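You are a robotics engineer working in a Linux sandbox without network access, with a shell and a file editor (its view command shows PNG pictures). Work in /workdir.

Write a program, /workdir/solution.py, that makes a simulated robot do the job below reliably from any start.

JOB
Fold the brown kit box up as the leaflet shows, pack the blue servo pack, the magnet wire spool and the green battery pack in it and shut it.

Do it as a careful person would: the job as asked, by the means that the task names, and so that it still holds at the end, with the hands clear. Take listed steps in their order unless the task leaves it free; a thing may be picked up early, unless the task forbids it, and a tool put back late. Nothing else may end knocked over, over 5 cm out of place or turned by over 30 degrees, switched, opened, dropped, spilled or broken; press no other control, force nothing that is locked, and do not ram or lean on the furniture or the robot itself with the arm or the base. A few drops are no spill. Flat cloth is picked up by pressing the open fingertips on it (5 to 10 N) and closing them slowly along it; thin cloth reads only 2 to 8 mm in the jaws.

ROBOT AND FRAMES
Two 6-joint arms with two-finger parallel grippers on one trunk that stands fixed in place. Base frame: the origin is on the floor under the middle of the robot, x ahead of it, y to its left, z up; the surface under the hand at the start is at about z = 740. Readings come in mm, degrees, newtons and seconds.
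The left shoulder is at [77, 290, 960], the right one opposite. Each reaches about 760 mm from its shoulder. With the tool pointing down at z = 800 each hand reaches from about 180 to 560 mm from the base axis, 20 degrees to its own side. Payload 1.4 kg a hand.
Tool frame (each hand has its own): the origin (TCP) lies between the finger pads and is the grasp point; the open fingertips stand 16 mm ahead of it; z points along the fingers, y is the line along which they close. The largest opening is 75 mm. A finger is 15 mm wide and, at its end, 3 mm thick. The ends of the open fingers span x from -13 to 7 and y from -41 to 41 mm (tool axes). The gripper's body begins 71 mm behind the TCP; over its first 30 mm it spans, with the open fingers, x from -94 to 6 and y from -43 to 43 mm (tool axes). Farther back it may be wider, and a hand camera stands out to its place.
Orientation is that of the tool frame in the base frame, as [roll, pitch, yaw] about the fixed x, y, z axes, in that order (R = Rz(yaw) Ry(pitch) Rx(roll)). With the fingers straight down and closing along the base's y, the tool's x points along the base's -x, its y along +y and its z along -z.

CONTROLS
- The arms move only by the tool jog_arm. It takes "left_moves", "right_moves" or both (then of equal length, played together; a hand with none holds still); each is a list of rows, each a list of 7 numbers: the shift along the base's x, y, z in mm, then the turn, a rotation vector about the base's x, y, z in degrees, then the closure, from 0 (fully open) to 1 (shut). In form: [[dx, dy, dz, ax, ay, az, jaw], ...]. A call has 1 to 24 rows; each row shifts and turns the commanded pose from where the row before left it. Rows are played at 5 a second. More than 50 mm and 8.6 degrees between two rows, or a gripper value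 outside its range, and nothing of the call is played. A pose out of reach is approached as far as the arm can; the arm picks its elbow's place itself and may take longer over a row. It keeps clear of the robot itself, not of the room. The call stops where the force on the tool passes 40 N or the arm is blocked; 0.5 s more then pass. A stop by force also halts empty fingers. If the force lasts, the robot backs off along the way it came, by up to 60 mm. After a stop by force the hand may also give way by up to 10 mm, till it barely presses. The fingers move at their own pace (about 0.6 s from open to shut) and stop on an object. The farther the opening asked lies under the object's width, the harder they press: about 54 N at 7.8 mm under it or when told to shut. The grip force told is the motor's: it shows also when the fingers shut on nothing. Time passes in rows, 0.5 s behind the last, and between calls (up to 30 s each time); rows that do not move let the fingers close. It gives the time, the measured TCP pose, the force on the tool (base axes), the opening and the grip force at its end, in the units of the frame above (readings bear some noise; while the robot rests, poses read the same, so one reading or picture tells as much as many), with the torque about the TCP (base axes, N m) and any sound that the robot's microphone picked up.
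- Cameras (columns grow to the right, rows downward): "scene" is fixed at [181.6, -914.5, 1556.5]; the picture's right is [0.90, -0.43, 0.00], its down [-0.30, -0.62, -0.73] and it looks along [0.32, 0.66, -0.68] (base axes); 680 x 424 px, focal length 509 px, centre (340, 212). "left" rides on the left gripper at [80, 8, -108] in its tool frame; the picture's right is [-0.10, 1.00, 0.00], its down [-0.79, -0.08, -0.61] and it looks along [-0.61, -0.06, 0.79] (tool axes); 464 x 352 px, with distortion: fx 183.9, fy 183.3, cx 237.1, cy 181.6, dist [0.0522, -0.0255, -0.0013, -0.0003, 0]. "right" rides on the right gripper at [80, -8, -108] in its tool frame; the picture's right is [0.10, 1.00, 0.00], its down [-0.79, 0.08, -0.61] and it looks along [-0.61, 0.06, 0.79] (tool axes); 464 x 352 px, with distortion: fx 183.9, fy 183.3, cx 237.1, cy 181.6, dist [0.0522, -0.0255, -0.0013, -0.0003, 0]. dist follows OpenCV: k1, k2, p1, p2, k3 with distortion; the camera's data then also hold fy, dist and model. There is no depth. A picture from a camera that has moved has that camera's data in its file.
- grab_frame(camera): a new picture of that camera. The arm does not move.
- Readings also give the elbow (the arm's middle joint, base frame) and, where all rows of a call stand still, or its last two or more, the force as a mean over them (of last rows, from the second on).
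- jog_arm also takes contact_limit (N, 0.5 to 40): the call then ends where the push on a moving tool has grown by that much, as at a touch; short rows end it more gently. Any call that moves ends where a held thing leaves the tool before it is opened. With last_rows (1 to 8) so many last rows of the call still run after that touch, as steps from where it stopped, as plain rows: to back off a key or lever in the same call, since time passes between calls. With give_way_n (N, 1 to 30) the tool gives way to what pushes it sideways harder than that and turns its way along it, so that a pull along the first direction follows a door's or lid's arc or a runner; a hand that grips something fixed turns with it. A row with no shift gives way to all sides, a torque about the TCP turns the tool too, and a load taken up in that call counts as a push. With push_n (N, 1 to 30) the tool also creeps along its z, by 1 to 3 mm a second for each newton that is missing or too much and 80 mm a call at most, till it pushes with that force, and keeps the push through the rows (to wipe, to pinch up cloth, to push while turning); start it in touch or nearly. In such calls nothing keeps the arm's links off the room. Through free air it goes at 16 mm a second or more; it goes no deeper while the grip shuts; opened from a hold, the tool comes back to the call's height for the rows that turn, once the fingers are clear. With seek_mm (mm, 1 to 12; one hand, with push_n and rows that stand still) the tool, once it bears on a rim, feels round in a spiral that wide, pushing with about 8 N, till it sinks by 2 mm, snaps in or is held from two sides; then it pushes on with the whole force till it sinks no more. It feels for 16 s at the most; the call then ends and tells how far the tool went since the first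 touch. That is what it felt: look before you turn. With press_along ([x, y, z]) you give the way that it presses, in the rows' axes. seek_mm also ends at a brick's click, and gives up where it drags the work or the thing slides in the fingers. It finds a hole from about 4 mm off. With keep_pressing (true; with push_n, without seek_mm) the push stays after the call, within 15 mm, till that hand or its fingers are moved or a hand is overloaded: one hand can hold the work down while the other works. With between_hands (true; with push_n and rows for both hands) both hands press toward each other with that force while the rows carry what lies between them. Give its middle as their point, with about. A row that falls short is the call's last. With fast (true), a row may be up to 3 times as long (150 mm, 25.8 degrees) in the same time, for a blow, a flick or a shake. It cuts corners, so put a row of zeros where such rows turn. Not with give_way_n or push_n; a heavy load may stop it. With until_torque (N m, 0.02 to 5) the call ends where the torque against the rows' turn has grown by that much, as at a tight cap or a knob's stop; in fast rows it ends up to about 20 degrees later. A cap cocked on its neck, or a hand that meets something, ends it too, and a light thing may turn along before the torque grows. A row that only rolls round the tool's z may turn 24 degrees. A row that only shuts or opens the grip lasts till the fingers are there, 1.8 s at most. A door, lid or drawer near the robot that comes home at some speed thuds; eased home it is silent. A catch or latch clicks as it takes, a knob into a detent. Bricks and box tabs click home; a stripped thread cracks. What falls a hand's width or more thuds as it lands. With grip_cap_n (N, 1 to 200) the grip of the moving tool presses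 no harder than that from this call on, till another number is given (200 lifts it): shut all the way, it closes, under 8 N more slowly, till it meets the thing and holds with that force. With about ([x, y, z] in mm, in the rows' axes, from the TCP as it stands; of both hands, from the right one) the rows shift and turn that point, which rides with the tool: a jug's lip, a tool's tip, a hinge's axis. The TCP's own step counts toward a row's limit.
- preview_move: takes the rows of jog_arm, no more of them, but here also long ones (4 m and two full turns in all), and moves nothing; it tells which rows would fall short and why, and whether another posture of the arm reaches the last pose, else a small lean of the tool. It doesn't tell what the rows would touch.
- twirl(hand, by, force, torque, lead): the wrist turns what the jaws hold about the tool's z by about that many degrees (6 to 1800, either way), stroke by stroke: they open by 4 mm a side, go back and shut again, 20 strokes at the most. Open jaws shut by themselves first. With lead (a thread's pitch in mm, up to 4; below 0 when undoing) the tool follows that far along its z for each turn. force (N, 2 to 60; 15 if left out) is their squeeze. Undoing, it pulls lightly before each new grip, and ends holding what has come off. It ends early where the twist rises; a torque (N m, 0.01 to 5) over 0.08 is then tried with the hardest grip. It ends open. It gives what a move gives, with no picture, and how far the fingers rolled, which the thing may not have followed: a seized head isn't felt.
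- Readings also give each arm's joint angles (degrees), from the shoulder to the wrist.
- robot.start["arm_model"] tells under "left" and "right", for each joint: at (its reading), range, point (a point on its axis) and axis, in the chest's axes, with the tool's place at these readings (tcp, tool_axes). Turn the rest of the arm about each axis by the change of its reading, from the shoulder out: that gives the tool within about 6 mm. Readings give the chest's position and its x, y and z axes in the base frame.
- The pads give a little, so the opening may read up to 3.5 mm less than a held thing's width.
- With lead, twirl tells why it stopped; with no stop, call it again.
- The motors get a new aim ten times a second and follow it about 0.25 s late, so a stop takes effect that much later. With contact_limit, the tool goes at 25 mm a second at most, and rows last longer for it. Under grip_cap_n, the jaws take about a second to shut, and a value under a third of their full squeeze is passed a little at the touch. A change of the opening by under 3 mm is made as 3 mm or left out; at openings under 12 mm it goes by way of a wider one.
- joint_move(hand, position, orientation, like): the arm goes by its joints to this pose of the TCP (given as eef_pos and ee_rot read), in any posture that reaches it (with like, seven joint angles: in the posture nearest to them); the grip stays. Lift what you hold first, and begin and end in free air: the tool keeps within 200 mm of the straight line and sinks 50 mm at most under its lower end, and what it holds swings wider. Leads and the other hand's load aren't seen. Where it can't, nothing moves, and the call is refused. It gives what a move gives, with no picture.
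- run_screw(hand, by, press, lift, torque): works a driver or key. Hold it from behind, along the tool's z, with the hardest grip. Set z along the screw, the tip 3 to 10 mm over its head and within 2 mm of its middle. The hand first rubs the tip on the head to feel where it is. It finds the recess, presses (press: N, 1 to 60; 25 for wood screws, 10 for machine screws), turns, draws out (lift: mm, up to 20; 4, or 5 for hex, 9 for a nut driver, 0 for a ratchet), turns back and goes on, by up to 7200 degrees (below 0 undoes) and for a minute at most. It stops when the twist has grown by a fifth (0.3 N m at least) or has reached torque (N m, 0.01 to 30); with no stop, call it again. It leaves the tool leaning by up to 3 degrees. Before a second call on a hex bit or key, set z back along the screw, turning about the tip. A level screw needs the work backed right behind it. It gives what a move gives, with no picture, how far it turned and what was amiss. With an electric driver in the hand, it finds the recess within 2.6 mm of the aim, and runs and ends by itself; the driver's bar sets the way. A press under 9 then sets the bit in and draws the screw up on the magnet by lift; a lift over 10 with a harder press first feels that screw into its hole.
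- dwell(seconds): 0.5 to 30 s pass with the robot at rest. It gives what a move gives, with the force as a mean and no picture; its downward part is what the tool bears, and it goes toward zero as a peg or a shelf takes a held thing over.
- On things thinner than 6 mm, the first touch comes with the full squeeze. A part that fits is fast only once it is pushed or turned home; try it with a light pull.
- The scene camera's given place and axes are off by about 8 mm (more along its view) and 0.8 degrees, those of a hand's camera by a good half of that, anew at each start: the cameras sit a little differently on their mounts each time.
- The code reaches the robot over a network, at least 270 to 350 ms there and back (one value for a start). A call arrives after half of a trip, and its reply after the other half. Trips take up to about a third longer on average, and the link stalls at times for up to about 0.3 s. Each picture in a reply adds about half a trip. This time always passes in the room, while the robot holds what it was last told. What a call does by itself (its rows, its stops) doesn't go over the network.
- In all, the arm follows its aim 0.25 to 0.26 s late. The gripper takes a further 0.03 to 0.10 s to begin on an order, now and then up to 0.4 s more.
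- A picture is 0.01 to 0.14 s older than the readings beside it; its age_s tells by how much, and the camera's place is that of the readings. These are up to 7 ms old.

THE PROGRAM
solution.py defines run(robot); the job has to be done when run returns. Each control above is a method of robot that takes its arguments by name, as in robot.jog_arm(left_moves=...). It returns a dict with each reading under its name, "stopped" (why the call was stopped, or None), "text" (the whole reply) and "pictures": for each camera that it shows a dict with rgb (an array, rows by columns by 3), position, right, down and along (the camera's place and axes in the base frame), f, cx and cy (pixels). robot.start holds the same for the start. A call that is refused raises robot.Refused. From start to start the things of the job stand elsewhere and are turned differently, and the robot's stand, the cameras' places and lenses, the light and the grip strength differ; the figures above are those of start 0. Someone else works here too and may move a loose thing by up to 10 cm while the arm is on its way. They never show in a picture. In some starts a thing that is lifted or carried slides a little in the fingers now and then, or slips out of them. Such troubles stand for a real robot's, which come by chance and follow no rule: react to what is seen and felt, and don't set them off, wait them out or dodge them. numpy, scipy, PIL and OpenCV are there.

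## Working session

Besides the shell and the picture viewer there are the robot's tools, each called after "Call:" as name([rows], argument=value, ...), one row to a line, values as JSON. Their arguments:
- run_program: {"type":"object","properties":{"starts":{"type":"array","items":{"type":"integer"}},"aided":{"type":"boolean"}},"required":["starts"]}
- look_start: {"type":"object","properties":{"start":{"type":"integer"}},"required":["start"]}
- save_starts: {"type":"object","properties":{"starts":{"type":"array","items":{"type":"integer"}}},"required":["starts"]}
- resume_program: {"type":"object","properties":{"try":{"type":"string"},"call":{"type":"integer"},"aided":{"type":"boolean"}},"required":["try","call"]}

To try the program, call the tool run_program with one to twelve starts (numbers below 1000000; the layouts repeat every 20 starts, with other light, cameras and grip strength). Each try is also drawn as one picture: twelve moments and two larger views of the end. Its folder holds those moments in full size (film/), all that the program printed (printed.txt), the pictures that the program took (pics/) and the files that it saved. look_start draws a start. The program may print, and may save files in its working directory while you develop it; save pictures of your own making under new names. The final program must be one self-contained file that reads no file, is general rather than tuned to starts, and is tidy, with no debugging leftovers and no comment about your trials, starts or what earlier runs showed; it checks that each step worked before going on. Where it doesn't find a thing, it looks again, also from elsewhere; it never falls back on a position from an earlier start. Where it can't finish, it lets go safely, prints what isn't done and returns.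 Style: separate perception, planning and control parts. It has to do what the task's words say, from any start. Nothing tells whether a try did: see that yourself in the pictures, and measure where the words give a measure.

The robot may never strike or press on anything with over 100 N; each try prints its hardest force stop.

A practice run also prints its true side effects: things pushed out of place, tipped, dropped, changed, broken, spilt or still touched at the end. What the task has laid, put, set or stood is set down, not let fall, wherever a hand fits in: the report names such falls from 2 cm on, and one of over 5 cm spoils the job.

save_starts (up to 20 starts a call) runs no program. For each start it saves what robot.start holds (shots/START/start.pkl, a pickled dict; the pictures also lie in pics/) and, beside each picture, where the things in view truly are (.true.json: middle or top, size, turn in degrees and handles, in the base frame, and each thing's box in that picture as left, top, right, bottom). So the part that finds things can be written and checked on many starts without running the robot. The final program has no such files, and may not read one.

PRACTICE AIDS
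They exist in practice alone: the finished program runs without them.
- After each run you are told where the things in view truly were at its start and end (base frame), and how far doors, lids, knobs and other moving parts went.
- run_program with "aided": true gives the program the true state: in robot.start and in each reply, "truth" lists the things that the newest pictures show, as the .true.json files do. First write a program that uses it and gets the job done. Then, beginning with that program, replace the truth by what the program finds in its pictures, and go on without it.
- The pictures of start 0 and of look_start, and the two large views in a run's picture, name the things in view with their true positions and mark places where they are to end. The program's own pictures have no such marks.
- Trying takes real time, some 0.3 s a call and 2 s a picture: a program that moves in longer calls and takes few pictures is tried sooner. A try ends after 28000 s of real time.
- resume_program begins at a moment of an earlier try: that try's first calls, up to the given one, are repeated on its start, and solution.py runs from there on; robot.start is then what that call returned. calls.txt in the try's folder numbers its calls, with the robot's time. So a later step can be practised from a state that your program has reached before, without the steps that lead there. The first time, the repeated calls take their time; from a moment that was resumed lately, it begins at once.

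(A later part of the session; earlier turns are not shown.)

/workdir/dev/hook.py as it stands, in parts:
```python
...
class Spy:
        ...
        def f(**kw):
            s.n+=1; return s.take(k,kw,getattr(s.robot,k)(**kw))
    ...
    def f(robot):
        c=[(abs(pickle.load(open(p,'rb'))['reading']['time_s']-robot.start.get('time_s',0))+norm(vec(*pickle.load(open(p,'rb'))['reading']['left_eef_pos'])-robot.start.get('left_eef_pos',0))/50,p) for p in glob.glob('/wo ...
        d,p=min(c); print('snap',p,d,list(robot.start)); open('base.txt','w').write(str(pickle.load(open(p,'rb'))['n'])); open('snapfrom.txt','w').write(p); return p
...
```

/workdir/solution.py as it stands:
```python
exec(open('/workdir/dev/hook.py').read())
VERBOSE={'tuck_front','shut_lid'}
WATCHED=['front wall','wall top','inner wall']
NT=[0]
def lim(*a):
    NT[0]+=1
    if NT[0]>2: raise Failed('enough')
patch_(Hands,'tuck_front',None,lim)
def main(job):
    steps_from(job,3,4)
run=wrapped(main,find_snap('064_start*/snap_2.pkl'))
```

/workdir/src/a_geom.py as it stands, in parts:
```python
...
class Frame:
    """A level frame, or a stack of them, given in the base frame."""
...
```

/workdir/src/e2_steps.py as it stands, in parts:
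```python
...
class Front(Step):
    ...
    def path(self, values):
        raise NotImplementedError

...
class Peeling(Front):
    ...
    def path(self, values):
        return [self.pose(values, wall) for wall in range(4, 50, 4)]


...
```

```bash
cd /workdir && python dev/lv.py 67 12 0 700 v | head -100; cat runs/067_start12/printed.txt | tail -20
```

```text
snap /workdir/runs/064_start12/snap_2.pkl 0.005656854249492863 ['stopped', 'text', 'time_s', 'left_eef_pos', 'left_ee_rot', 'left_contact_force', 'left_mean force', 'left
161 station (349,87,-4) -> (334,58,-14) -11>24 3s
163 TOW  l ['far side', (87.0), 180] -0 0 r24 |l fs 91/88
170 PRESS_DOWN  r -30 16 -5 165 -2 -16 r20
173 PEEL_FRONT  l 0 -0 -0 r24 |l fw -0/0 wt -2/-0(5) iw -1/-0(5) |l wt -2/-0(4) iw -1/-0(4)
178 PEEL_FRONT  l 0 -0 -0 r24 |l fw 1/0 wt -3/-0(5) iw -2/-0(5) |l wt -3/-0(4) iw -2/-0(5)
183 PEEL_FRONT  l 0 -0 -0 r24 |l fw 1/0 wt -4/-0(5) iw -3/-0(5) |l wt -4/-0(4) iw -2/-0(5)
188 PEEL_FRONT  l 0 -0 -0 r24 |l fw 1/0 wt -5/-0(5) iw -3/-0(5) |l wt -5/-0(4) iw -3/-0(5)
193 PEEL_FRONT  l 0 -0 -0 r24 |l fw 1/0 wt -5/-0(5) iw -3/-0(5) |l wt -5/-0(4) iw -3/-0(5)
198 PEEL_FRONT  l 0 -0 -0 r24 |l fw 2/0 wt -6/-0(5) iw -3/-0(5) |l wt -5/-0(4) iw -2/-0(5)
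203 PEEL_FRONT  l 0 -0 -0 r24 |l fw 2/0 wt -6/-0(5) iw -3/-0(5) |l wt -6/-0(4) iw -2/-0(5)
208 PEEL_FRONT  l 0 -0 -0 r24 |l fw 2/0 wt -6/-0(5) iw -2/-0(5) |l wt -6/-0(4) iw -2/-0(5)
213 PEEL_FRONT  l 0 -0 -0 r24 |l fw 2/0 wt -6/-0(5) iw -2/-0(5) |l wt -6/-0(4) iw -2/-0(5)
218 PEEL_FRONT  l 0 -0 -0 r24 |l fw 2/0 wt -7/-0(5) iw -2/-0(5) |l wt -7/-0(4) iw -2/-0(5)
223 PEEL_FRONT  l 0 -0 -0 r24 |l fw 2/0 wt -7/-0(5) iw -2/-0(5) |l wt -7/-0(4) iw -1/-0(5)
228 PEEL_FRONT  l 0 -0 -0 r24 |l fw 2/0 wt -7/-0(5) iw -1/-0(5) |l wt -7/-0(4) iw -1/-0(5)
233 PEEL_FRONT  l 0 -0 -0 r24 |l fw 2/0 wt -7/-0(5) iw -1/-0(5) |l wt -7/-0(4) iw -1/-0(5)
238 PEEL_FRONT  l 0 -0 -0 r24 |l fw 2/0 wt -8/-0(5) iw -1/-0(5) |l wt -7/-0(4) iw -1/-0(5)
243 PEEL_FRONT  l 0 -0 -0 r24 |l fw 2/0 wt -8/-0(5) iw -1/-0(5) |l wt -8/-0(4) iw -1/-0(5)
248 PEEL_FRONT  l 0 -0 -0 r24 |l fw 2/0 wt -8/-0(5) iw -1/-0(5)
251 FAILED rolling the front wall over the front wall's tabs are not in their slots
251 LETGO
253 == snapshot 3
257 end nfe=85 cpu 30
```

View /workdir/runs/067_start12/film.png

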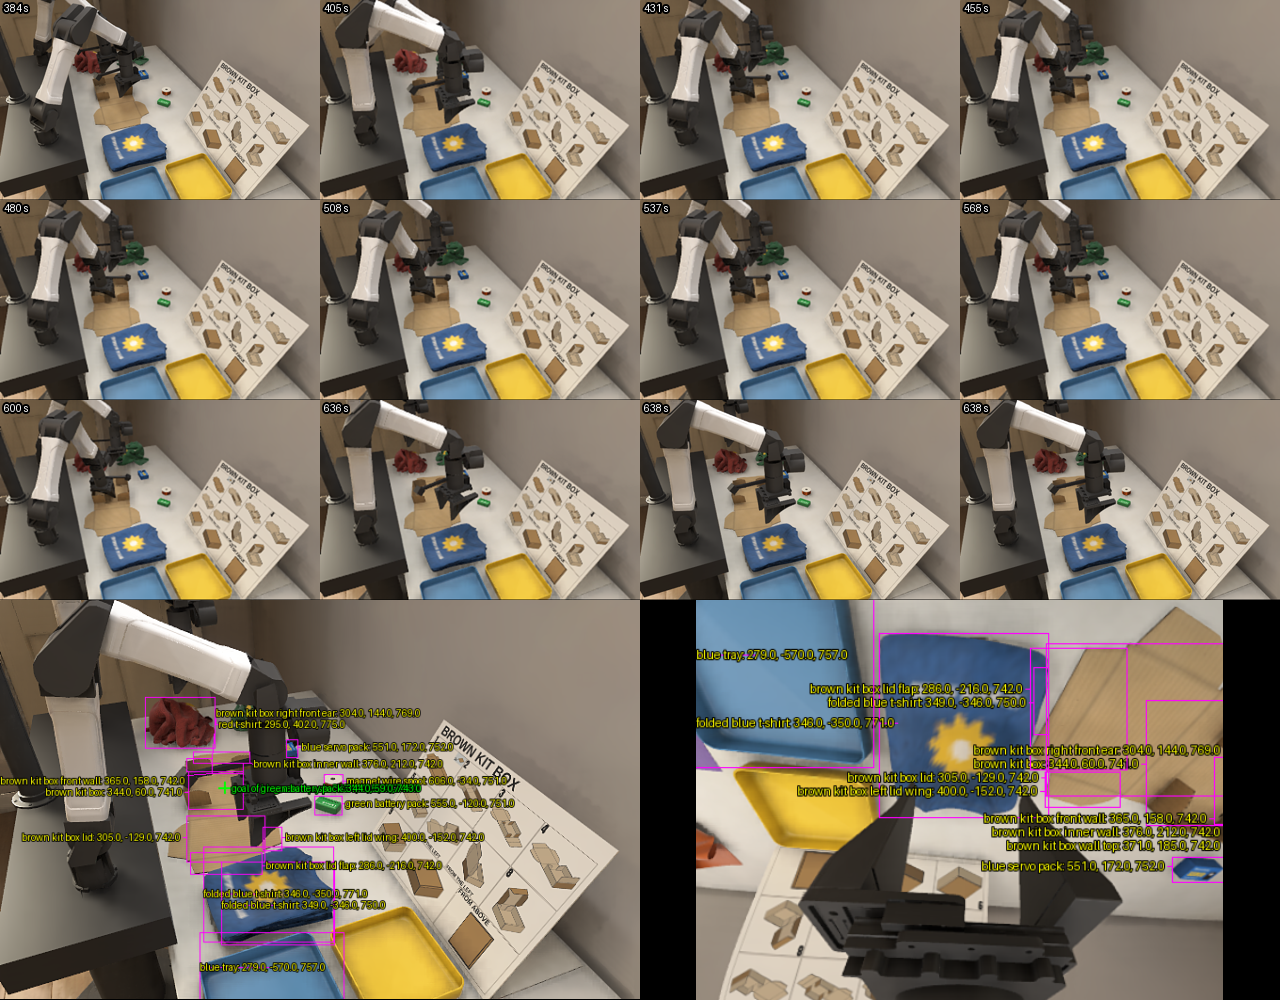

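```bash
cd /workdir && python dev/lv.py 66 12 0 700 | head -40; cat dev/rp.py; cp runs/064_start12/snap_2.pkl runs/067_start12/; cp runs/064_start12/snap_2.pkl runs/066_start12/; sed -n 1,30p runs/067_start12/calls.txt | cut -c1-200 | tail -5; grep -n "" runs/067_start12/out.txt | sed -n 1,30p | cut -c1-330
```

```text
snap /workdir/runs/064_start12/snap_2.pkl 0.005656854249492863 ['stopped', 'text', 'time_s', 'left_eef_pos', 'left_ee_rot', 'left_contact_force', 'left_mean force', 'left
161 station (349,87,-4) -> (334,58,-14) -11>24 3s
163 TOW  l ['far side', (87.0), 180] -0 0 r24 |l fs 91/88
170 PRESS_DOWN  r -30 16 -5 165 -2 -16 r20
175 VAR 14 7 4 4 [ -1.5 173.1   0.4] [2. 8. 3.] -> [ -1.6 170.6  21.1] [-1.  6. -3.] iw=4 wt=5 fw=7
178 VAR 14 7 8 4 [ -1.6 181.8  -0.2] [ 3. 10.  9.] -> [ -1.3 170.5  22. ] [-1.  6. -2.] iw=4 wt=5 fw=7
181 VAR 4 7 8 4 [ -1.6 183.4  -0.2] [-0. 10. 13.] -> [  2.3 146.9  23.2] [ 1.  0. -2.]
184 VAR 14 11 8 4 [ -2.1 171.3   0. ] [2. 9. 7.] -> [ -2.9 168.5  23.5] [ 0. 10. -1.] iw=7 wt=8 fw=7
187 VAR 4 11 8 4 [ -2.3 172.3  -0.3] [-1.  9. 11.] -> [ -1.5 169.8  22.3] [-1. 10. -1.] iw=7 wt=7 fw=5
190 VAR -6 9 8 4 [ -2.2 182.8   5.5] [-3. 11. 12.] -> [  5.7 138.4  20.3] [ 0.  0. -2.]
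193 VAR 26 9 8 4 [  0.3 172.5   1.3] [3. 8. 5.] -> [ -0.8 155.   26.8] [ 0.  2. -2.]
196 VAR 4 9 8 2 [ -1.8 182.8   0.1] [ 2. 12. 13.] -> [ -1.2 139.1  23.3] [ 0.  1. -2.]
199 VAR 4 9 8 12 [ -1.  184.3   0.2] [-0. 11. 13.] -> [  4.9 149.3  22.3] [-1.  0. -1.]
203 PEEL_FRONT  l 0 -0 -0 r24 |l fw 15/16 wt -1/1(5) iw -1/1(5) |l wt -0/1(5) iw -1/1(5)
208 RAISE_FRONT  l 0 -3 -2 r19 |l fw 41/41(10) wt -0/1(5) iw -1/1(5) |l fw 42/41 wt -1/1(5) iw -1/1(5) |l wt 0/1(4) iw 0/1(4)
225 HOOK_FRONT  l 0 -0 -0 r24 |l fw 22/22 wt 6/1(7) iw 63/64(8) |r wt 2/1(5) iw 60/64(6)
233 PRESS_DOWN  r -30 2 1 -53 -15 -2 r15 |l wt 4/1(4) iw 61/64(5)
236 TUCK_FRONT  l 0 -6 3 r18 |l fw 53/52 wt 37/29(12) iw 73/76(10) ffe 88/86(8) nfe 88/85(8)
261 NOTE [('the right forearm leant on something, up to 9 N', '')] |l m0.69/67 (342,52,-10)T(350,58,-10) wt 29/29(7) iw 70/76(6) ffe 88/86(8) nfe 86/85(8)
262 TUCK_FRONT  l 0 2 -0 r14 |l fw 53/52 wt 37/31(12) iw 75/76(10) ffe 88/86(8) nfe 88/85(8)
277 NOTE [('the right forearm leant on something, up to 5 N', '')] |l m0.68/65 (343,52,-10)T(351,59,-9) wt 29/31(7) iw 72/76(7) ffe 88/86(8) nfe 86/85(8)
278 TUCK_FRONT  l 0 -1 0 r14 |l fw 52/52 wt 39/32(11) iw 71/76(10) ffe 88/86(8) nfe 88/85(8)
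293 NOTE [('the right forearm leant on something, up to 5 N', '')] |l wt 31/32(7) iw 70/76(7) ffe 88/86(8) nfe 86/85(8)
294 TUCK_FRONT  l 0 -2 0 r14 |l fw 53/52 wt 38/33(11) iw 75/76(10) ffe 88/86(8) nfe 88/85(8) |l wt 29/33(7) iw 73/76(7) ffe 88/86(8) nfe 86/85(8)
310 TUCK_FRONT  l 0 -3 1 r15 |l fw 53/52 wt 37/33(11) iw 76/76(11) ffe 88/86(8) nfe 89/85(8) |l m0.62/54 (344,55,-9)T(353,61,-8) wt 28/33(7) iw 74/76(7) ffe 88/86(8) nfe 
326 TUCK_FRONT  l 0 -0 -5 r15 |l fw 54/52 wt 42/34(10) iw 71/76(9) ffe 88/86(8) nfe 88/85(8) |l m0.67/64 (345,54,-9)T(353,61,-8) wt 35/34(7) iw 68/76(6) ffe 88/86(8) nfe 
342 TUCK_FRONT  l 0 -2 -1 r16 |l fw 53/52 wt 38/34(12) iw 75/76(11) ffe 88/86(8) nfe 88/85(8) |l m0.66/59 (346,55,-8)T(354,62,-8) wt 28/34(7) iw 74/76(7) ffe 88/86(8) nfe
358 TUCK_FRONT  l 0 -2 -6 r15 |l fw 52/52 wt 42/34(10) iw 73/76(9) ffe 88/86(8) nfe 88/85(8) |l m0.55/39 NONET(354,62,-8) wt 42/34(10) iw 73/76(9) ffe 88/86(8) nfe 88/85(
378 TUCK_FRONT  l 0 -2 -5 r15 |l fw 50/52 wt 29/18(10) iw 69/76(9) ffe 95/86(4) nfe 98/85 |l wt 24/18(7) iw 62/76(7) ffe 95/86(4) nfe 98/85
404 TUCK_FRONT  l 0 0 -1 r21 |l fw 90/82(0) wt 83/34(0) iw 96/95(0) ffe 90/89(0) nfe 90/89(0)
422 NOTE [('right hand out of reach, approached as far as the arm can', 'row 3 (row 3: the arm would meet the other arm; short by 7.0 mm an
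423 STOP ('it found no way there; nothing moved',)
423 ABORT Stopped('it found no way there; nothing moved')
423 end wt=34 iw=94 fw=82 fs=88 ffe=89 nfe=89 fbe=84 ns=88 bw=5 nbe=85 lid=3 cpu 55
"""rp.py RUN START a b [panels]: per call, the calibrated fingertip in the true box frame;  rp.py RUN START pics i j k: contact sheet"""
import sys; sys.path.insert(0,'/workdir/dev')
from data import *
d=glob.glob('/workdir/runs/%03d_start%s'%(int(sys.argv[1]),sys.argv[2]))[0]; log=pickle.load(open(d+'/log.pkl','rb'))
SHORT=dict(zip(PANEL_NAMES,'floor fw wt iw bw lid flap fs ffe fbe fwg ns nfe nbe nwg'.split()))
base=0
if os.path.exists(d+'/base.txt'): base=int(open(d+'/base.txt').read())
if sys.argv[3]=='pics':
    ims=[]
    for i in map(int,sys.argv[4:]):
        k,kw,r=log[i-base]; cam,data=list(r['pictures'].items())[0]; im=np.asarray(data['rgb'],np.uint8)[...,::-1]
        im=im[::-1,::-1].copy() if cam!='scene' else cv2.resize(im[60:320,70:413],(464,352)); cv2.putText(im,'%d %s'%(i,cam),(4,18),0,.55,(0,255,255),2); ims.append(im)
    grid(ims,min(3,len(ims))); sys.exit()
sn=sorted(glob.glob(d+'/snap_*.pkl')); off={h:pickle.load(open(sn[0],'rb'))['cams'][h][0] for h in HANDS} if sn else pickle.load(open(d+'/off.pkl','rb'))
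a,b=map(int,sys.argv[3:5]); W=sys.argv[5].split(',') if sys.argv[5:] else []; T={}
for i,(k,kw,r) in enumerate(log):
    seen={tname(t['name']):t for t in r.get('truth',[])}; T.update(seen)
    if not a<=i+base<=b: continue
    f=T['floor']; f=Frame(vec(*f['centre'][:2],740),wrap(f['yaw']+180)); s='%d %s'%(i+base,k[:4]+' '+kw.get('camera',''))
    for h in HANDS:
        if kw.get(h+'_moves'):
            q=Chain(h).joints(*read_pose(r,h)); p,ax=Chain(h,off[h]).tcp(q); A=f.axes.T@ax
            w=r[h+'_gripper_width']; s+='%s n%d %s%s z%s w%.0f/%.0f G%.0f F%s'%(h[0],len(kw[h+'_moves']),f.from_base(p+ax@(FINGERTIP-w/2*Y)).round(0),f.from_base(p+ax@(FINGERTIP+w/2*Y)).round(0),np.degrees(np.arcsin(A[:2,2])).round(0),w,75*(1-kw[h+'_moves'][-1][6]),r[h+'_finger_force'],(f.axes.T@vec(*r[h+'_contact_force'])).round(0))
    if k=='jog_arm': print(re.sub(r'\[ ','[',re.sub(' +',' ',s.replace('jog_','').replace('. ',' ').replace('.]',']'))),'(%.0f,%.0f,%.0f)'%(*f.origin[:2],f.yaw),*['%s=%.0f'%(SHORT[n],t['now']) for n,t in seen.items() if SHORT.get(n) in W and 'now' in t],r.get('heard') or '',(r.get('stopped') or '')[11:60])
26 61.3 s jog_arm
27 63.2 s jog_arm
28 65.8 s jog_arm
29 69.2 s jog_arm
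30 69.5 s grab_frame
1:snap /workdir/runs/064_start12/snap_2.pkl 0.005656854249492863 ['stopped', 'text', 'time_s', 'left_eef_pos', 'left_ee_rot', 'left_contact_force', 'left_mean force', 'left_ft_torque', 'left_gripper_width', 'left_finger_force', 'left_joint angles', 'left_elbow', 'right_eef_pos', 'right_ee_rot', 'right_contact_force', 'right_mean
2:161/387 station (349,87,-4) -> (334,58,-14) -11>24 3s
3:163/394  see l m0.75/66 (351,84,-4) z+2 T(358,90,-3) 
4:163/394 TOW  l ['far side', (87.0), 180] -0 0 room 24
5:166/404  see l m0.94/90 (335,55,-14) z+4 T(342,61,-12) fs 91/88(2)
6:170/419  see r m0.98/129 (331,59,-14) z+4 T(342,61,-12) 
7:170/419 PRESS_DOWN  r -30 16 -5 165 -2 -16 room 20
8:173/425  see l m0.98/89 (333,57,-13) z+2 T(343,61,-12) 
9:173/425 PEEL_FRONT  l 0 -0 -0 room 24
10:176/434  see l m0.98/90 (334,58,-13) z+2 T(343,61,-12) fw -0/0(3) wt -2/-0(5) iw -1/-0(5)
11:178/437  see l m1.00/90 (334,56,-13) z+2 T(343,61,-12) wt -2/-0(4) iw -1/-0(4)
12:178/437 PEEL_FRONT  l 0 -0 -0 room 24
13:181/446  see l m1.00/91 (334,58,-13) z+2 T(343,61,-12) fw 1/0(3) wt -3/-0(5) iw -2/-0(5)
14:183/449  see l m1.00/91 (334,56,-13) z+2 T(343,61,-12) wt -3/-0(4) iw -2/-0(5)
15:183/449 PEEL_FRONT  l 0 -0 -0 room 24
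16:186/458  see l m1.00/90 (334,58,-13) z+2 T(343,61,-12) fw 1/0(3) wt -4/-0(5) iw -3/-0(5)
17:188/462  see l m1.00/90 (334,57,-13) z+2 T(343,61,-12) wt -4/-0(4) iw -2/-0(5)
18:188/462 PEEL_FRONT  l 0 -0 -0 room 24
19:191/471  see l m1.00/90 (335,58,-13) z+2 T(343,61,-12) fw 1/0(3) wt -5/-0(5) iw -3/-0(5)
20:193/474  see l m1.00/91 (335,57,-13) z+2 T(343,61,-12) wt -5/-0(4) iw -3/-0(5)
21:193/474 PEEL_FRONT  l 0 -0 -0 room 24
22:196/483  see l m1.00/90 (335,59,-13) z+2 T(344,61,-12) fw 1/0(3) wt -5/-0(5) iw -3/-0(5)
23:198/486  see l m1.00/90 (335,57,-13) z+2 T(344,61,-12) wt -5/-0(4) iw -3/-0(5)
24:198/486 PEEL_FRONT  l 0 -0 -0 room 24
25:201/496  see l m1.00/90 (335,59,-13) z+2 T(344,61,-12) fw 2/0(3) wt -6/-0(5) iw -3/-0(5)
26:203/499  see l m0.99/89 (334,57,-13) z+2 T(344,61,-12) wt -5/-0(4) iw -2/-0(5)
27:203/499 PEEL_FRONT  l 0 -0 -0 room 24
28:206/508  see l m1.00/91 (335,59,-13) z+2 T(344,61,-12) fw 2/0(3) wt -6/-0(5) iw -3/-0(5)
29:208/511  see l m1.00/90 (335,57,-13) z+2 T(344,61,-12) wt -6/-0(4) iw -2/-0(5)
30:208/511 PEEL_FRONT  l 0 -0 -0 room 24
```

```bash
cd /workdir && cat src/f1_ctrl.py; cat dev/hook.py
```

```text
# =====================================================================================================
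# Control: soft arms that are steered by a place and a force
# =====================================================================================================

SHORTFALL_LIMIT = 15.0


class Stopped(Exception):
    """The robot ended a move early or could not follow it."""


class Arm:
    """Collects the rows of one arm.  Places, axes and forces are given in self.frame, the box frame as this
    arm's own camera last saw it.  The aim is set off from the goal by what friction and the force take."""

    def __init__(self, rig, chain):
        self.rig, self.chain, self.hand, self.nominal = rig, chain, chain.hand, Chain(chain.hand)
        self.frame, self.point, self.gap = BASE, FINGERTIP, FULL_GAP
        self.load = NOTHING
        self.lag_up, self.lag_down = JOINT_FRICTION.copy(), -JOINT_FRICTION
        self.take_up()
        self.unsure = True

    def take_up(self, command=None):
        """Start anew from the measured pose.  The command is the robot's commanded pose, in its own reckoning."""
        self.q = self.read_joints()
        self.position, self.axes = self.chain.tcp(self.q)
        self.command = command or read_pose(self.rig.reading, self.hand)
        self.lag = self.nominal.joints(*self.command) - self.q
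        self.force, self.torque, self.rows, self.unsure = ZERO, ZERO, [], False

    def read_joints(self):
        return self.nominal.joints(*read_pose(self.rig.reading, self.hand))

    def measured(self):
        return self.chain.tcp(self.read_joints())

    @property
    def balls(self):
        return self.chain.balls(self.q)

    @property
    def outlines(self):
        """Its balls as the arm is meant to stand, as it stands and as it is aimed."""
        return self.chain.balls(np.stack([self.q, self.read_joints(), self.nominal.joints(*self.command)])[:, None])

    @property
    def tip(self):
        position, axes = self.measured()
        return self.frame.from_base(position + axes @ self.point)

    @property
    def attitude(self):
        return self.frame.axes.T @ self.measured()[1]

    @property
    def goal(self):
        return self.frame.from_base(self.position + self.axes @ self.point)

    @property
    def width(self):
        return self.rig.reading[self.hand + "_gripper_width"]

    @property
    def felt(self):
        return self.frame.axes.T @ vec(*self.rig.reading[self.hand + "_contact_force"])

    def move(self, place=None, axes=None, force=None, gap=None, point=None, torque=None, rows=None, step=25.0):
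        """Take the working point straight to a place while all else (the torque is in N mm) changes evenly."""
        start = (self.position + self.axes @ self.point, self.force, self.torque, self.point, self.gap)
        end = (None if place is None else self.frame.to_base(place), None if force is None else self.frame.axes @ force,
               None if torque is None else self.frame.axes @ torque, point, gap)
        change = [0 * a if b is None else b - a for a, b in zip(start, end)]
        axes0, spin = self.axes, ZERO if axes is None else turn_of(self.frame.axes @ axes @ self.axes.T)
        rows = rows or int(np.ceil(max(norm(change[0]) / step, norm(spin) / 6, norm(change[1]) / 8, 1)))
        for share in np.arange(1, rows + 1) / rows:
            place, self.force, self.torque, self.point, self.gap = (a + share * b for a, b in zip(start, change))
            self.axes = turn(spin, share) @ axes0
            self.position = place - self.axes @ self.point
            self.add_row(self.chain.joints(self.position, self.axes))
        return self

    def go(self, pose, **options):
        return self.move(pose.place, pose.axes, **{"force": pose.push, "gap": pose.gap, "point": pose.point, **options})

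    def jaws(self, gap):
        """From the next row on, ask for this opening."""
        self.gap = float(np.clip(gap, 0, FULL_GAP))
        return self

    def shift(self, way, **options):
        return self.move(self.goal + way, **options)

    def glide(self, route):
        """Pass through postures at an even pace."""
        route = np.vstack([self.q, route])
        steps = np.maximum(norm(np.diff(self.chain.tcp(route)[0], axis=0)) / 32, np.abs(np.diff(route, axis=0)).max(-1) / 7.5)
        way = np.r_[0, np.cumsum(steps + 1e-6)]
        for along in np.linspace(0, way[-1], int(way[-1]) + 2)[1:]:
            self.add_row(vec(*[np.interp(along, way, joint) for joint in route.T]))
        self.position, self.axes = self.chain.tcp(self.q)
        return self

    def wait(self, rows):
        return self.move(rows=rows)

    def add_row(self, q):
        self.lag = np.clip(self.lag + 6 * (q - self.q), self.lag_down, self.lag_up)
        self.q = q
        push = self.chain.deflection(q, self.position + self.axes @ self.point, self.force, self.torque)
        lead = norm(self.chain.tcp(q + self.lag + push)[0] - self.chain.tcp(q)[0])
        aim = self.nominal.tcp(q + self.lag + push * min(1, MOST_LEAD / (lead + 1)))
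        self.rows.append((*aim, 1.0 if len(self.load) else np.clip(1 - self.gap / FULL_GAP, 0, 1)))

    def learn_friction(self):
        """After a free move, fit the allowance for friction and sag to where the joints came to rest."""
        lag = self.q + self.lag - self.read_joints()
        up, down = self.lag >= self.lag_up - 1e-6, self.lag <= self.lag_down + 1e-6
        miss = np.clip(np.where(up, lag - self.lag_up, np.where(down, lag - self.lag_down, 0)), -1, 1)
        self.lag_down = self.lag_down + np.where(down, 0.7, 0.25) * miss
        self.lag_up = np.maximum(self.lag_up + np.where(up, 0.7, 0.25) * miss, self.lag_down + 0.2)


class Rig:
    """The two arms and their link to the robot."""

    def __init__(self, robot, chains):
        self.robot, self.reading = robot, robot.start
        self.arms = {hand: Arm(self, chain) for hand, chain in chains.items()}

    def __getitem__(self, hand):
        return self.arms[hand]

    def call(self, control, **arguments):
        try:
            self.reading = control(**arguments)
        except self.robot.Refused as refusal:
            for arm in self.arms.values():
                arm.unsure = True
            raise Stopped(str(refusal)) from refusal

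    def play(self, settle=False, **options):
        """Send the collected rows; with settle, the arms end at rest in free air.  Card that slips along the
        fingers makes the robot stop as if it had lost a thing; the rest of the rows is then sent again."""
        arms = [arm for arm in self.arms.values() if arm.rows]
        count = max([len(arm.rows) + 2 * settle for arm in arms], default=0)
        aims = [{arm.hand: arm.rows[min(k, len(arm.rows) - 1)] for arm in arms} for k in range(count)]
        for arm in arms:
            arm.rows = []
        while aims:
            moves, reached = self.cut_rows(aims)
            self.call(self.robot.jog_arm, **{hand + "_moves": rows for hand, rows in moves.items()}, **options)
            stop = self.reading["stopped"]
            if stop and ("left the tool" not in stop or any(len(arm.load) for arm in arms)):
                for arm in arms:
                    arm.take_up()
                raise Stopped(stop)
            for arm in arms:
                arm.command = read_pose(self.reading, arm.hand) if stop else arm.command
                self.check_reach(arm)
            row = re.search(r"row (\d+)", stop or "")
            aims = aims[reached[int(row.group(1)) - 1]:] if row else aims[reached[-1] + 1:]
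        for arm in arms:
            if settle and not arm.force.any() and not arm.unsure:
                arm.learn_friction()

    def cut_rows(self, aims):
        """The rows of one call, and for each row the number of the aim that it leads to."""
        moves, reached = {hand: [] for hand in aims[0]}, []
        for k, aim in enumerate(aims):
            steps = {hand: (position - self[hand].command[0], turn_of(axes @ self[hand].command[1].T), closure)
                     for hand, (position, axes, closure) in aim.items()}
            parts = int(np.ceil(max(1, *[max(norm(way) / 49, norm(spin) / 8.5) for way, spin, _ in steps.values()])))
            if len(reached) + parts > 24:
                break
            reached += [k] * parts
            for hand, (way, spin, closure) in steps.items():
                moves[hand] += [[float(v) for v in (*way / parts, *spin / parts, closure)]] * parts
                self[hand].command = aim[hand][:2]
        return moves, reached

    def check_reach(self, arm):
        notes = [str(note) for key, note in self.reading.items() if key.startswith(arm.hand + " hand out of reach")]
        if notes:
            arm.unsure = True
            if max(map(float, re.findall(r"short by ([\d.]+) mm", notes[0])), default=0) > SHORTFALL_LIMIT:
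                raise Stopped("the %s hand fell short: %s" % (arm.hand, notes[0]))

    def pin_command(self, arm):
        """Make the robot's commanded pose known again; the arm has to be in free air."""
        position, axes = read_pose(self.reading, arm.hand)
        position = position + 5 * Z
        orientation = Rotation.from_matrix(axes).as_euler("xyz", degrees=True)
        self.call(self.robot.joint_move, hand=arm.hand, position=position.tolist(), orientation=orientation.tolist())
        arm.take_up((position, axes))

    def travel(self, arm, pose, slabs):
        """Carry a hand through free air to a pose in its frame, over the slabs and around the other arm."""
        if arm.unsure:
            self.pin_command(arm)
        goal, reach = arm.chain.solve(*pose.tool(arm.frame))
        site = Site({arm.hand: arm.chain}, arm.frame, slabs)
        outline = np.vstack([finger_outline(pose.gap), arm.load])
        route = plan_route(site, arm.hand, arm.q, goal, self[other_hand(arm.hand)].balls, outline)
        if reach < LEAST_ROOM - 10 or route is None:
            raise Stopped("the %s hand finds no way to its place" % arm.hand)
        arm.point, arm.gap = pose.point, pose.gap
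        arm.glide(route)
        self.play(settle=True)
"""development wrapper: builds the program from src/, logs, and compares with the truth"""
import sys,glob,pickle,time,traceback
exec(''.join(open(f).read() for f in sorted(glob.glob('/workdir/src/*.py'))))
np.set_printoptions(precision=1,suppress=True,linewidth=220)
def tname(n):
    n=n.replace('brown kit box','').strip()
    return {'':'floor','lid flap':'flap'}.get(n,n.replace('left','far').replace('right','near').replace('lid wing','wing'))
SHORT=dict(zip(PANEL_NAMES,'floor fw wt iw bw lid flap fs ffe fbe fwg ns nfe nbe nwg'.split()))
class Spy:
    def __init__(s,robot):
        s.robot=robot; s.start=robot.start; s.Refused=robot.Refused; s.T={}; s.log=[]; s.n=0; s.time=0; s.take('start',{},robot.start)
    def take(s,k,kw,r):
        s.seen={tname(t['name']):t for t in r.get('truth',[])}; s.T.update(s.seen); s.log.append((k,kw,r)); s.time=r.get('time_s',s.time)
        ex=[(a,v) for a,v in r.items() if not any(a.endswith(x) for x in ['_pos','_rot','_force','_torque','_width',' angles','_elbow','position','axes',' force']) and a not in ('text','truth','pictures','time_s','arm_model') and v is not None and 'joints allow' not in a and 'so far' not in a and 'left the tool' not in str(v)]
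        if ex and k in('jog_arm','joint_move','dwell') and not r.get('stopped'): P('NOTE',str(ex)[:130])
        return r
    def __getattr__(s,k):
        def f(**kw):
            s.n+=1; return s.take(k,kw,getattr(s.robot,k)(**kw))
        return f
    def frame(s):
        b=s.T.get('floor'); return b and Frame(vec(*b['centre'][:2],740),wrap(b['yaw']+180))
SPY=JOB=None; VERBOSE=set(); STACK=[]; BASEN=0
def P(*a): print('%d/%.0f'%(SPY.n+BASEN,SPY.time) if SPY else '',*a)
def F(f): return '(%.0f,%.0f,%.0f)'%(*f.origin[:2],f.yaw)
def truth(names=None): return ' '.join('%s=%.0f'%(SHORT[n],t['now']) for n,t in SPY.seen.items() if 'now' in t and abs(t['now'])>1.5 and (names is None or n in names))
def tpart(p,inbox):
    t=SPY.T.get(p.name)
    if not t: return ''
    f=Frame(vec(*t['centre']),t.get('yaw',0)); return F(SPY.frame().relative(f) if inbox else f)+('' if t['centre'][2]<758 else 'z%.0f'%t['centre'][2])
def patch_(cls,name,after=None,before=None):
    f=getattr(cls,name) if cls else globals()[name]
    def g(*a,**k):
        ctx=before(*a,**k) if before else None; STACK.append(name); t=time.process_time()
        try: r=f(*a,**k)
        finally: STACK.pop()
        if after: after(r,ctx,time.process_time()-t,*a,**k)
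        return r
    setattr(cls,name,g) if cls else globals().__setitem__(name,g)
def _see(r,d0,t,w,hand):
    s=LAST[0]; tf=SPY.frame(); tr=lambda n:SPY.seen.get(n,{}).get('now')
    folds=' '.join('%s %.0f%s(%.0f)'%(SHORT[n],w.angles[k],'' if tr(n) is None else '/%.0f'%tr(n),w.doubts[k]) for k,n in enumerate(PANEL_NAMES) if d0[k]>KNOWN or (tr(n) is not None and abs(tr(n)-w.angles[k])>7))
    P(' see',hand[0],'m%.2f/%.0f'%(s.match,s.support),'NONE' if r is None else F(w.frame)+' z%+.0f'%(r.origin[2]-740),'T'+F(tf) if tf else '',folds)
LAST=[None]
patch_(BoxFit,'solve',lambda r,*a,**k:LAST.__setitem__(0,r if LAST[0] is None or r.match>=LAST[0].match else LAST[0]))
patch_(Watch,'see_box',_see,lambda w,h:(LAST.__setitem__(0,None),w.doubts.copy())[1])
patch_(Watch,'survey',lambda r,c,t,w,*a:P('survey',r,F(w.frame),'T'+F(SPY.frame()) if SPY.frame() else '',[(p.name[:4],F(f)) for p,f in w.places.items()],[c.offsets for c in w.chains.values()],'%.0fs'%t))
patch_(Watch,'see_parts',lambda r,c,t,w,h,ps:P(' parts',h[0],' '.join('%s %s T%s'%(p.name[:4],(F(w.packed[p])+'in' if p in w.packed else F(r[p])) if p in r else '-',tpart(p,p in w.packed)) for p in ps)))
patch_(None,'choose_station',lambda r,c,t,site,o,steps,later=():r and P('station',F(site.frame),'->',F(r),'%.0f>%.0f'%tuple(rate_stations(site,steps,vec(*[(*f.origin[:2],f.yaw) for f in (site.frame,r)]))),'%.0fs'%t))
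CH=[None]
patch_(None,'choose',lambda r,*a,**k:CH.__setitem__(0,r)); patch_(None,'plan_carry',lambda r,*a,**k:CH.__setitem__(0,r[1]))
patch_(Job,'let_go',None,lambda j:P('LETGO'))
def _stroke(name):
    def before(h,arm,*a):
        st=CH[0]; P(name.upper(),getattr(getattr(a[0],'crease',a[0]),'panel',getattr(a[0],'name','')) if a else '',arm.hand[0],' '.join('%.0f'%v if np.ndim(v)==0 and not isinstance(v,tuple) else str([getattr(u,'panel',np.round(u) if isinstance(u,float) else u) for u in v]).replace('np.float64','') for v in st.values) if st else '','room %.0f'%st.room if st else '',*['%.0f'%x for x in a[2:] if isinstance(x,(float,bool,np.bool_,int))])
    patch_(Hands,name,None,before)
for n in vars(Hands).copy():
    if n not in('withdraw','push_lid','let_go','plant','follow') and n[0]!='_': _stroke(n)
def _play(r,arms,t,rig,*a,**k):
    if VERBOSE&set(STACK) and 'travel' not in STACK:
        for x in arms: P('    %s g%s e%s F%s w%.0f/%.0f'%(x.hand[0],x.goal.round(0),(x.tip-x.goal).round(0),x.felt.round(0),x.width,x.gap),truth(WATCHED))
WATCHED=None
patch_(Rig,'play',_play,lambda rig,*a,**k:[x for x in rig.arms.values() if x.rows]); patch_(Rig,'travel')
def snapshot(tag):
    w,rig=JOB.watch,JOB.rig; rb=w.robot; w.robot=rig.robot=None
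    import copy
    st=dict(n=SPY.n+BASEN,T=SPY.T,cams={h:(c.chain.offsets,c.mount.place,c.mount.axes,c.stated.place,c.stated.axes) for h,c in w.cameras.items()},pal={h:vars(p) for h,p in w.palettes.items()},
        frame=vars(w.frame),drift=w.drift,angles=w.angles.copy(),doubts=w.doubts.copy(),clutter=w.clutter[0].distance<0,places={p.name:vars(f) for p,f in w.places.items()},packed={p.name:vars(f) for p,f in w.packed.items()},
        arms={h:dict(lag_up=a.lag_up,lag_down=a.lag_down,command=a.command,gap=a.gap,rest=a in JOB.resting) for h,a in rig.arms.items()},reading={k:v for k,v in rig.reading.items() if k!='pictures'},
        latest={h:{k:v for k,v in vars(p).items() if k!='eye'} for h,p in w.latest.items()})
    w.robot=rig.robot=rb; pickle.dump(st,open('snap_%s.pkl'%tag,'wb')); P('== snapshot',tag)
def restore(robot,path):
    global BASEN
    st=pickle.load(open(path,'rb')); BASEN=st['n']; SPY.T={**st['T'],**SPY.T}
    HandCamera.__init__=lambda s,hand,start:(setattr(s,'hand',hand),setattr(s,'chain',Chain(hand,st['cams'][hand][0])),setattr(s,'mount',Eye(*st['cams'][hand][1:3])),setattr(s,'stated',Eye(*st['cams'][hand][3:])))[0]
    robot.start={**st['reading'],**robot.start}; job=Job(robot); w=job.watch
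    w.palettes={h:Palette(**p) for h,p in st['pal'].items()}; w.frame=Frame(**st['frame']); w.drift,w.angles,w.doubts=st['drift'],st['angles'],st['doubts']; w.clutter=[Slab(st['clutter'],CLUTTER_HEIGHT)]
    w.places={p:Frame(**st['places'][p.name]) for p in PARTS if p.name in st['places']}
    w.packed={p:Frame(**st['packed'][p.name]) for p in PARTS if p.name in st.get('packed',{})}
    for h,d in st['latest'].items(): w.latest[h]=p=Picture.__new__(Picture); vars(p).update(d)
    for h,d in st['arms'].items():
        a=job.rig[h]; a.take_up(d['command']); a.lag_up,a.lag_down,a.gap=d['lag_up'],d['lag_down'],d['gap']; a.frame=w.frame
        if d['rest']: job.resting.add(a)
    return job
def steps_from(job,first=0,last=99):
    for k,st in list(enumerate(job.steps()))[first:last]:
        try: job.persist(*st[1:]); job.rest(*job.holding)
        except Failed as e:
            P('FAILED',st[0],e); job.let_go()
            if k<3: raise
        snapshot(str(k))
    job.rest(*job.rig.arms.values()); SPY.grab_frame(camera='scene')
_Stopped=Stopped.__init__
def _st(s,*a): _Stopped(s,*a); P('STOP',str(a)[:110])
Stopped.__init__=_st
def wrapped(f,snap=None):
    def run(robot):
        global SPY,JOB
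        sys.stdout=open('out.txt','w',buffering=1); SPY=Spy(robot)
        try: JOB=restore(SPY,snap(robot) if callable(snap) else snap) if snap else Job(SPY); f(JOB)
        except (Stopped,Failed) as e: P('ABORT',repr(e)[:300])
        except Exception: P('CRASH',traceback.format_exc()[-1500:])
        finally:
            P('end',truth(),'cpu %.0f'%time.process_time()); pickle.dump(SPY.log,open('log.pkl','wb'))
    return run
patch_(Hands,'plant',lambda r,n,t,h,arm,p,v:P('  plant want %.0f aim %.0f got %.0f n%d F%s'%(p.inside,*r,SPY.n-n,arm.felt.round(0))),lambda *a:SPY.n)

def find_snap(pattern):
    def f(robot):
        c=[(abs(pickle.load(open(p,'rb'))['reading']['time_s']-robot.start.get('time_s',0))+norm(vec(*pickle.load(open(p,'rb'))['reading']['left_eef_pos'])-robot.start.get('left_eef_pos',0))/50,p) for p in glob.glob('/workdir/runs/'+pattern)]
        d,p=min(c); print('snap',p,d,list(robot.start)); open('base.txt','w').write(str(pickle.load(open(p,'rb'))['n'])); open('snapfrom.txt','w').write(p); return p
    return f
```

```bash
cd /workdir && echo 066; python dev/rp.py 66 12 170 208 fw,wt,iw | tail -12; echo 067; python dev/rp.py 67 12 168 186 fw,wt,iw; diff <(sed -n '/class Peeling/,/class Raising/p' old/src12/e2_steps.py) <(sed -n '/class Peeling/,/class Raising/p' src/e2_steps.py); ls old; ls runs/066_start12
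```

```text
066
194 l n2 [-5 161 34][-5 189 20] z[-0 -27] w31/30 G0 F[-3 -1 1] (342,61,-12) iw=0 wt=0 fw=-0  
195 l n14 [-7 147 3][-7 177 2] z[-1 -3] w30/30 G0 F[2 12 13] (342,61,-12) iw=0 wt=-0 fw=-0  
196 l n6 [-8 103 30][-7 133 25] z[-1 -10] w31/30 G0 F[0 1 -2] (342,61,-12) wt=1 iw=1 fw=0  
197 l n2 [-3 157 22][-4 188 20] z[-0 -4] w31/30 G0 F[-4 -1 1] (342,61,-12) iw=1 wt=1 fw=0  
198 l n11 [-6 148 3][-6 178 2] z[-1 -3] w30/30 G0 F[0 11 13] (342,61,-12) iw=0 wt=-0 fw=-0  
199 l n2 [-2 112 28][-2 143 24] z[0 -7] w31/30 G0 F[-1 0 -1] (343,61,-12) wt=1 iw=1 fw=0  
200 l n2 [-0 157 23][-0 187 20] z[0 -4] w31/30 G0 F[-2 0 2] (343,61,-12) iw=1 wt=1 fw=0  
201 l n5 [-3 150 82][-2 181 74] z[0 -14] w31/30 G0 F[2 -2 -1] (343,61,-12) iw=1 wt=1 fw=0  
202 l n3 [-2 151 81][-1 181 73] z[0 -14] w31/30 G0 F[2 -0 1] (343,61,-12) iw=1 wt=1 fw=0  
204 l n24 [-9 98 84][-8 129 77] z[-0 -13] w31/30 G2 F[-1 5 1] (343,61,-12) iw=11 wt=13 fw=39  
205 l n11 [-5 158 83][-5 188 76] z[-0 -14] w31/30 G0 F[-1 -0 -2] (343,61,-12) iw=1 wt=1 fw=16  
207 l n7 [-9 190 70][-9 190 70] z[2 -42] w0/0 G38 F[-3 -3 1] (343,61,-12) iw=1 wt=1 fw=16  
067
168 r n24 [39 -92 77][39 -92 77] z[4 14] w0/0 G38 F[-1 -3 1] (342,61,-12)  
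169 r n6 [6 -39 68][6 -39 68] z[3 17] w0/0 G38 F[-0 -1 1] (342,61,-12) fw=0 wt=-0  
171 r n7 [-2 -49 -0][-2 -49 -0] z[3 15] w0/0 G39 F[-2 -3 26] (343,61,-12) fw=0 wt=-0  
172 l n8 [-6 153 77][-4 183 70] z[-1 -14] w31/30 G0 F[-2 0 1] (343,61,-12) iw=0 wt=-0 fw=0  
174 l n24 [-8 80 83][-7 108 75] z[-1 -17] w29/30 G0 F[-1 1 -3] (343,61,-12) fw=0 wt=-0 iw=-0  
175 l n11 [-4 158 79][-4 186 72] z[-0 -14] w29/30 G0 F[-1 -0 -2] (343,61,-12) iw=-0 wt=-0 fw=0  
177 l n3 [-6 151 80][-5 179 72] z[-0 -14] w29/30 G0 F[4 2 -0] (343,61,-12) iw=-0 wt=-0 fw=0  
179 l n24 [-6 79 86][-5 107 78] z[-0 -17] w29/30 G0 F[-1 0 -3] (343,61,-12) fw=0 wt=-0 iw=-0  
180 l n11 [-4 157 82][-3 185 75] z[-0 -15] w29/30 G0 F[-1 -0 -3] (343,61,-12) iw=-0 wt=-0 fw=0  
182 l n3 [-5 152 80][-4 180 73] z[-0 -15] w29/30 G0 F[4 1 -1] (343,61,-12) iw=-0 wt=-0 fw=0  
184 l n24 [-8 80 85][-7 108 77] z[-1 -17] w29/30 G0 F[0 1 -3] (343,61,-12) fw=0 wt=-0 iw=-0  
185 l n11 [-4 155 82][-3 183 75] z[0 -14] w29/30 G0 F[1 -1 -2] (343,61,-12) iw=-0 wt=-0 fw=0  
0a1,15
> class Peeling(Front):
>     """The outer finger's pad lifts the inner wall's edge off the table by friction."""
> 
>     def pose(self, values, wall, clear=0.0):
>         tip = (self.edge(wall, wall / 2) - CARD / 2 * Z) * vec(1, 1, 0.85) + clear * Y
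>         return self.hand(values, tip, 1, 14, 30, -np.interp(wall, (0, 8, 20, 46), (11, 9, 4.5, 2)) * Y * (clear == 0) - 3 * Z * (wall == 0))
> 
>     def ready(self, values):
>         return self.pose(values, 0, 10)
> 
>     def path(self, values):
>         return [self.pose(values, wall) for wall in range(4, 50, 4)]
> 
> 
> class Raising(Front):
hook_ctx4.py
src10
src11
src12
src8
src9
src_ctx4
base.txt
calls.txt
film
film.png
log.pkl
out.txt
pics
printed.txt
snap_2.pkl
snapfrom.txt
solution.py
```

```bash
cd /workdir && cat runs/066_start12/solution.py; cat > /tmp/a.py <<'E'
import sys; sys.path.insert(0,'/workdir/dev')
from data import *
np.set_printoptions(precision=1,suppress=True,linewidth=200)
for run,c in ((66,204),(67,174)):
    log=pickle.load(open('/workdir/runs/%03d_start12/log.pkl'%run,'rb')); k,kw,r=log[c-161]
    R=np.array(kw['left_moves']); f=Frame(vec(343,61,740),-12)
    print(run,k,{a:b for a,b in kw.items() if 'moves' not in a}); print(np.c_[np.cumsum(R[:,:3],0)@f.axes,np.cumsum(R[:,3:6],0)@f.axes,75*(1-R[:,6])]); print(r['time_s']-log[c-162][2]['time_s'])
E
python /tmp/a.py
```

```text
exec(open('/workdir/dev/hook.py').read())
VERBOSE={'raise_front','hook_front','tuck_front','shut_lid'}
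WATCHED=['front wall','wall top','inner wall','far side','near side','far front ear','near front ear']
def main(job):
    rig=job.rig
    job.make_room(ROLLING); st=job.front_stroke(); job.steady(ROLL_HOLD,st,[ROLLING[1]])
    arm,values=job.approach(st,panels=['front wall'])
    for lean,N,down,first in ((14,7,4,4),(14,7,8,4),(4,7,8,4),(14,11,8,4),(4,11,8,4),(-6,9,8,4),(26,9,8,4),(4,9,8,2),(4,9,8,12)):
        def at(wall,clear=0):
            tip=(st.edge(wall,wall/2)-CARD/2*Z)*vec(1,1,.85)+clear*Y
            return st.hand(values,tip,1,lean,30,-N*Y*(clear==0)-down*Z*(wall==0 and clear<11))
        arm.go(at(0,12).raised(14)).go(at(0,12),step=6).go(at(0,10),rows=1).go(at(0),rows=4).wait(2); rig.play()
        a='%s %s'%((arm.tip).round(1),arm.felt.round(0))
        for w in range(first,13,first): arm.go(at(w),rows=1)
        rig.play()
        P('VAR',lean,N,down,first,a,'->',arm.tip.round(1),arm.felt.round(0),truth(WATCHED[:3]))
        arm.go(at(10,20),rows=2); rig.play()
    arm.go(st.hover(values)); rig.play(settle=True)
    steps_from(job,3,4)
run=wrapped(main,find_snap('064_start*/snap_2.pkl'))
66 jog_arm {'grip_cap_n': 200}
[[ -8.7  -1.  -28.6  -0.2   2.2   0.1  30. ]
 [ -8.8  -0.6 -47.1  -0.2   2.3   0.3  30. ]
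 [ -9.   -0.2 -65.7  -0.3   2.3   0.5  30. ]
 [ -9.9   0.2 -72.6  -0.1   2.4   0.4  30. ]
 [-10.8   0.6 -79.4   0.    2.5   0.3  30. ]
 [-11.8   0.9 -86.3   0.1   2.6   0.2  30. ]
 [-11.5 -12.3 -83.2  -1.3   2.7   0.1  30. ]
 [-11.3 -21.4 -80.3  -2.7   2.6   0.2  30. ]
 [-11.1 -30.4 -77.3  -4.1   2.6   0.2  30. ]
 [-11.  -39.4 -74.3  -5.4   2.5   0.3  30. ]
 [-11.  -39.4 -74.3  -5.4   2.5   0.3  30. ]
 [-11.  -39.4 -74.3  -5.4   2.5   0.3  30. ]
 [  0.1 -38.9 -50.   -5.4   0.6   0.5  30. ]
 [  0.3 -38.1 -43.   -5.    0.5   0.5  30. ]
 [  0.4 -38.2 -36.1  -4.6   0.4   0.5  30. ]
 [  0.6 -39.  -29.3  -4.2   0.3   0.5  30. ]
 [  0.7 -40.6 -22.8  -3.8   0.2   0.5  30. ]
 [  0.8 -43.3 -16.4  -3.6   0.1   0.5  30. ]
 [  0.8 -46.7 -10.4  -3.3   0.    0.5  30. ]
 [  0.8 -50.7  -4.8  -3.   -0.1   0.5  30. ]
 [  0.8 -55.3   0.3  -2.7  -0.1   0.5  30. ]
 [  0.8 -60.5   5.   -2.5  -0.2   0.5  30. ]
 [  0.8 -65.9   9.1  -2.2  -0.2   0.5  30. ]
 [  0.7 -72.5  12.8  -2.   -0.3   0.5  30. ]]Traceback (most recent call last):
  File "/tmp/a.py", line 7, in <module>
    print(run,k,{a:b for a,b in kw.items() if 'moves' not in a}); print(np.c_[np.cumsum(R[:,:3],0)@f.axes,np.cumsum(R[:,3:6],0)@f.axes,75*(1-R[:,6])]); print(r['time_s']-log[c-162][2]['time_s'])
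                                                                                                                                                                          ~~~~~~~~~~~~~^^^^^^^^^^
KeyError: 'time_s'
```

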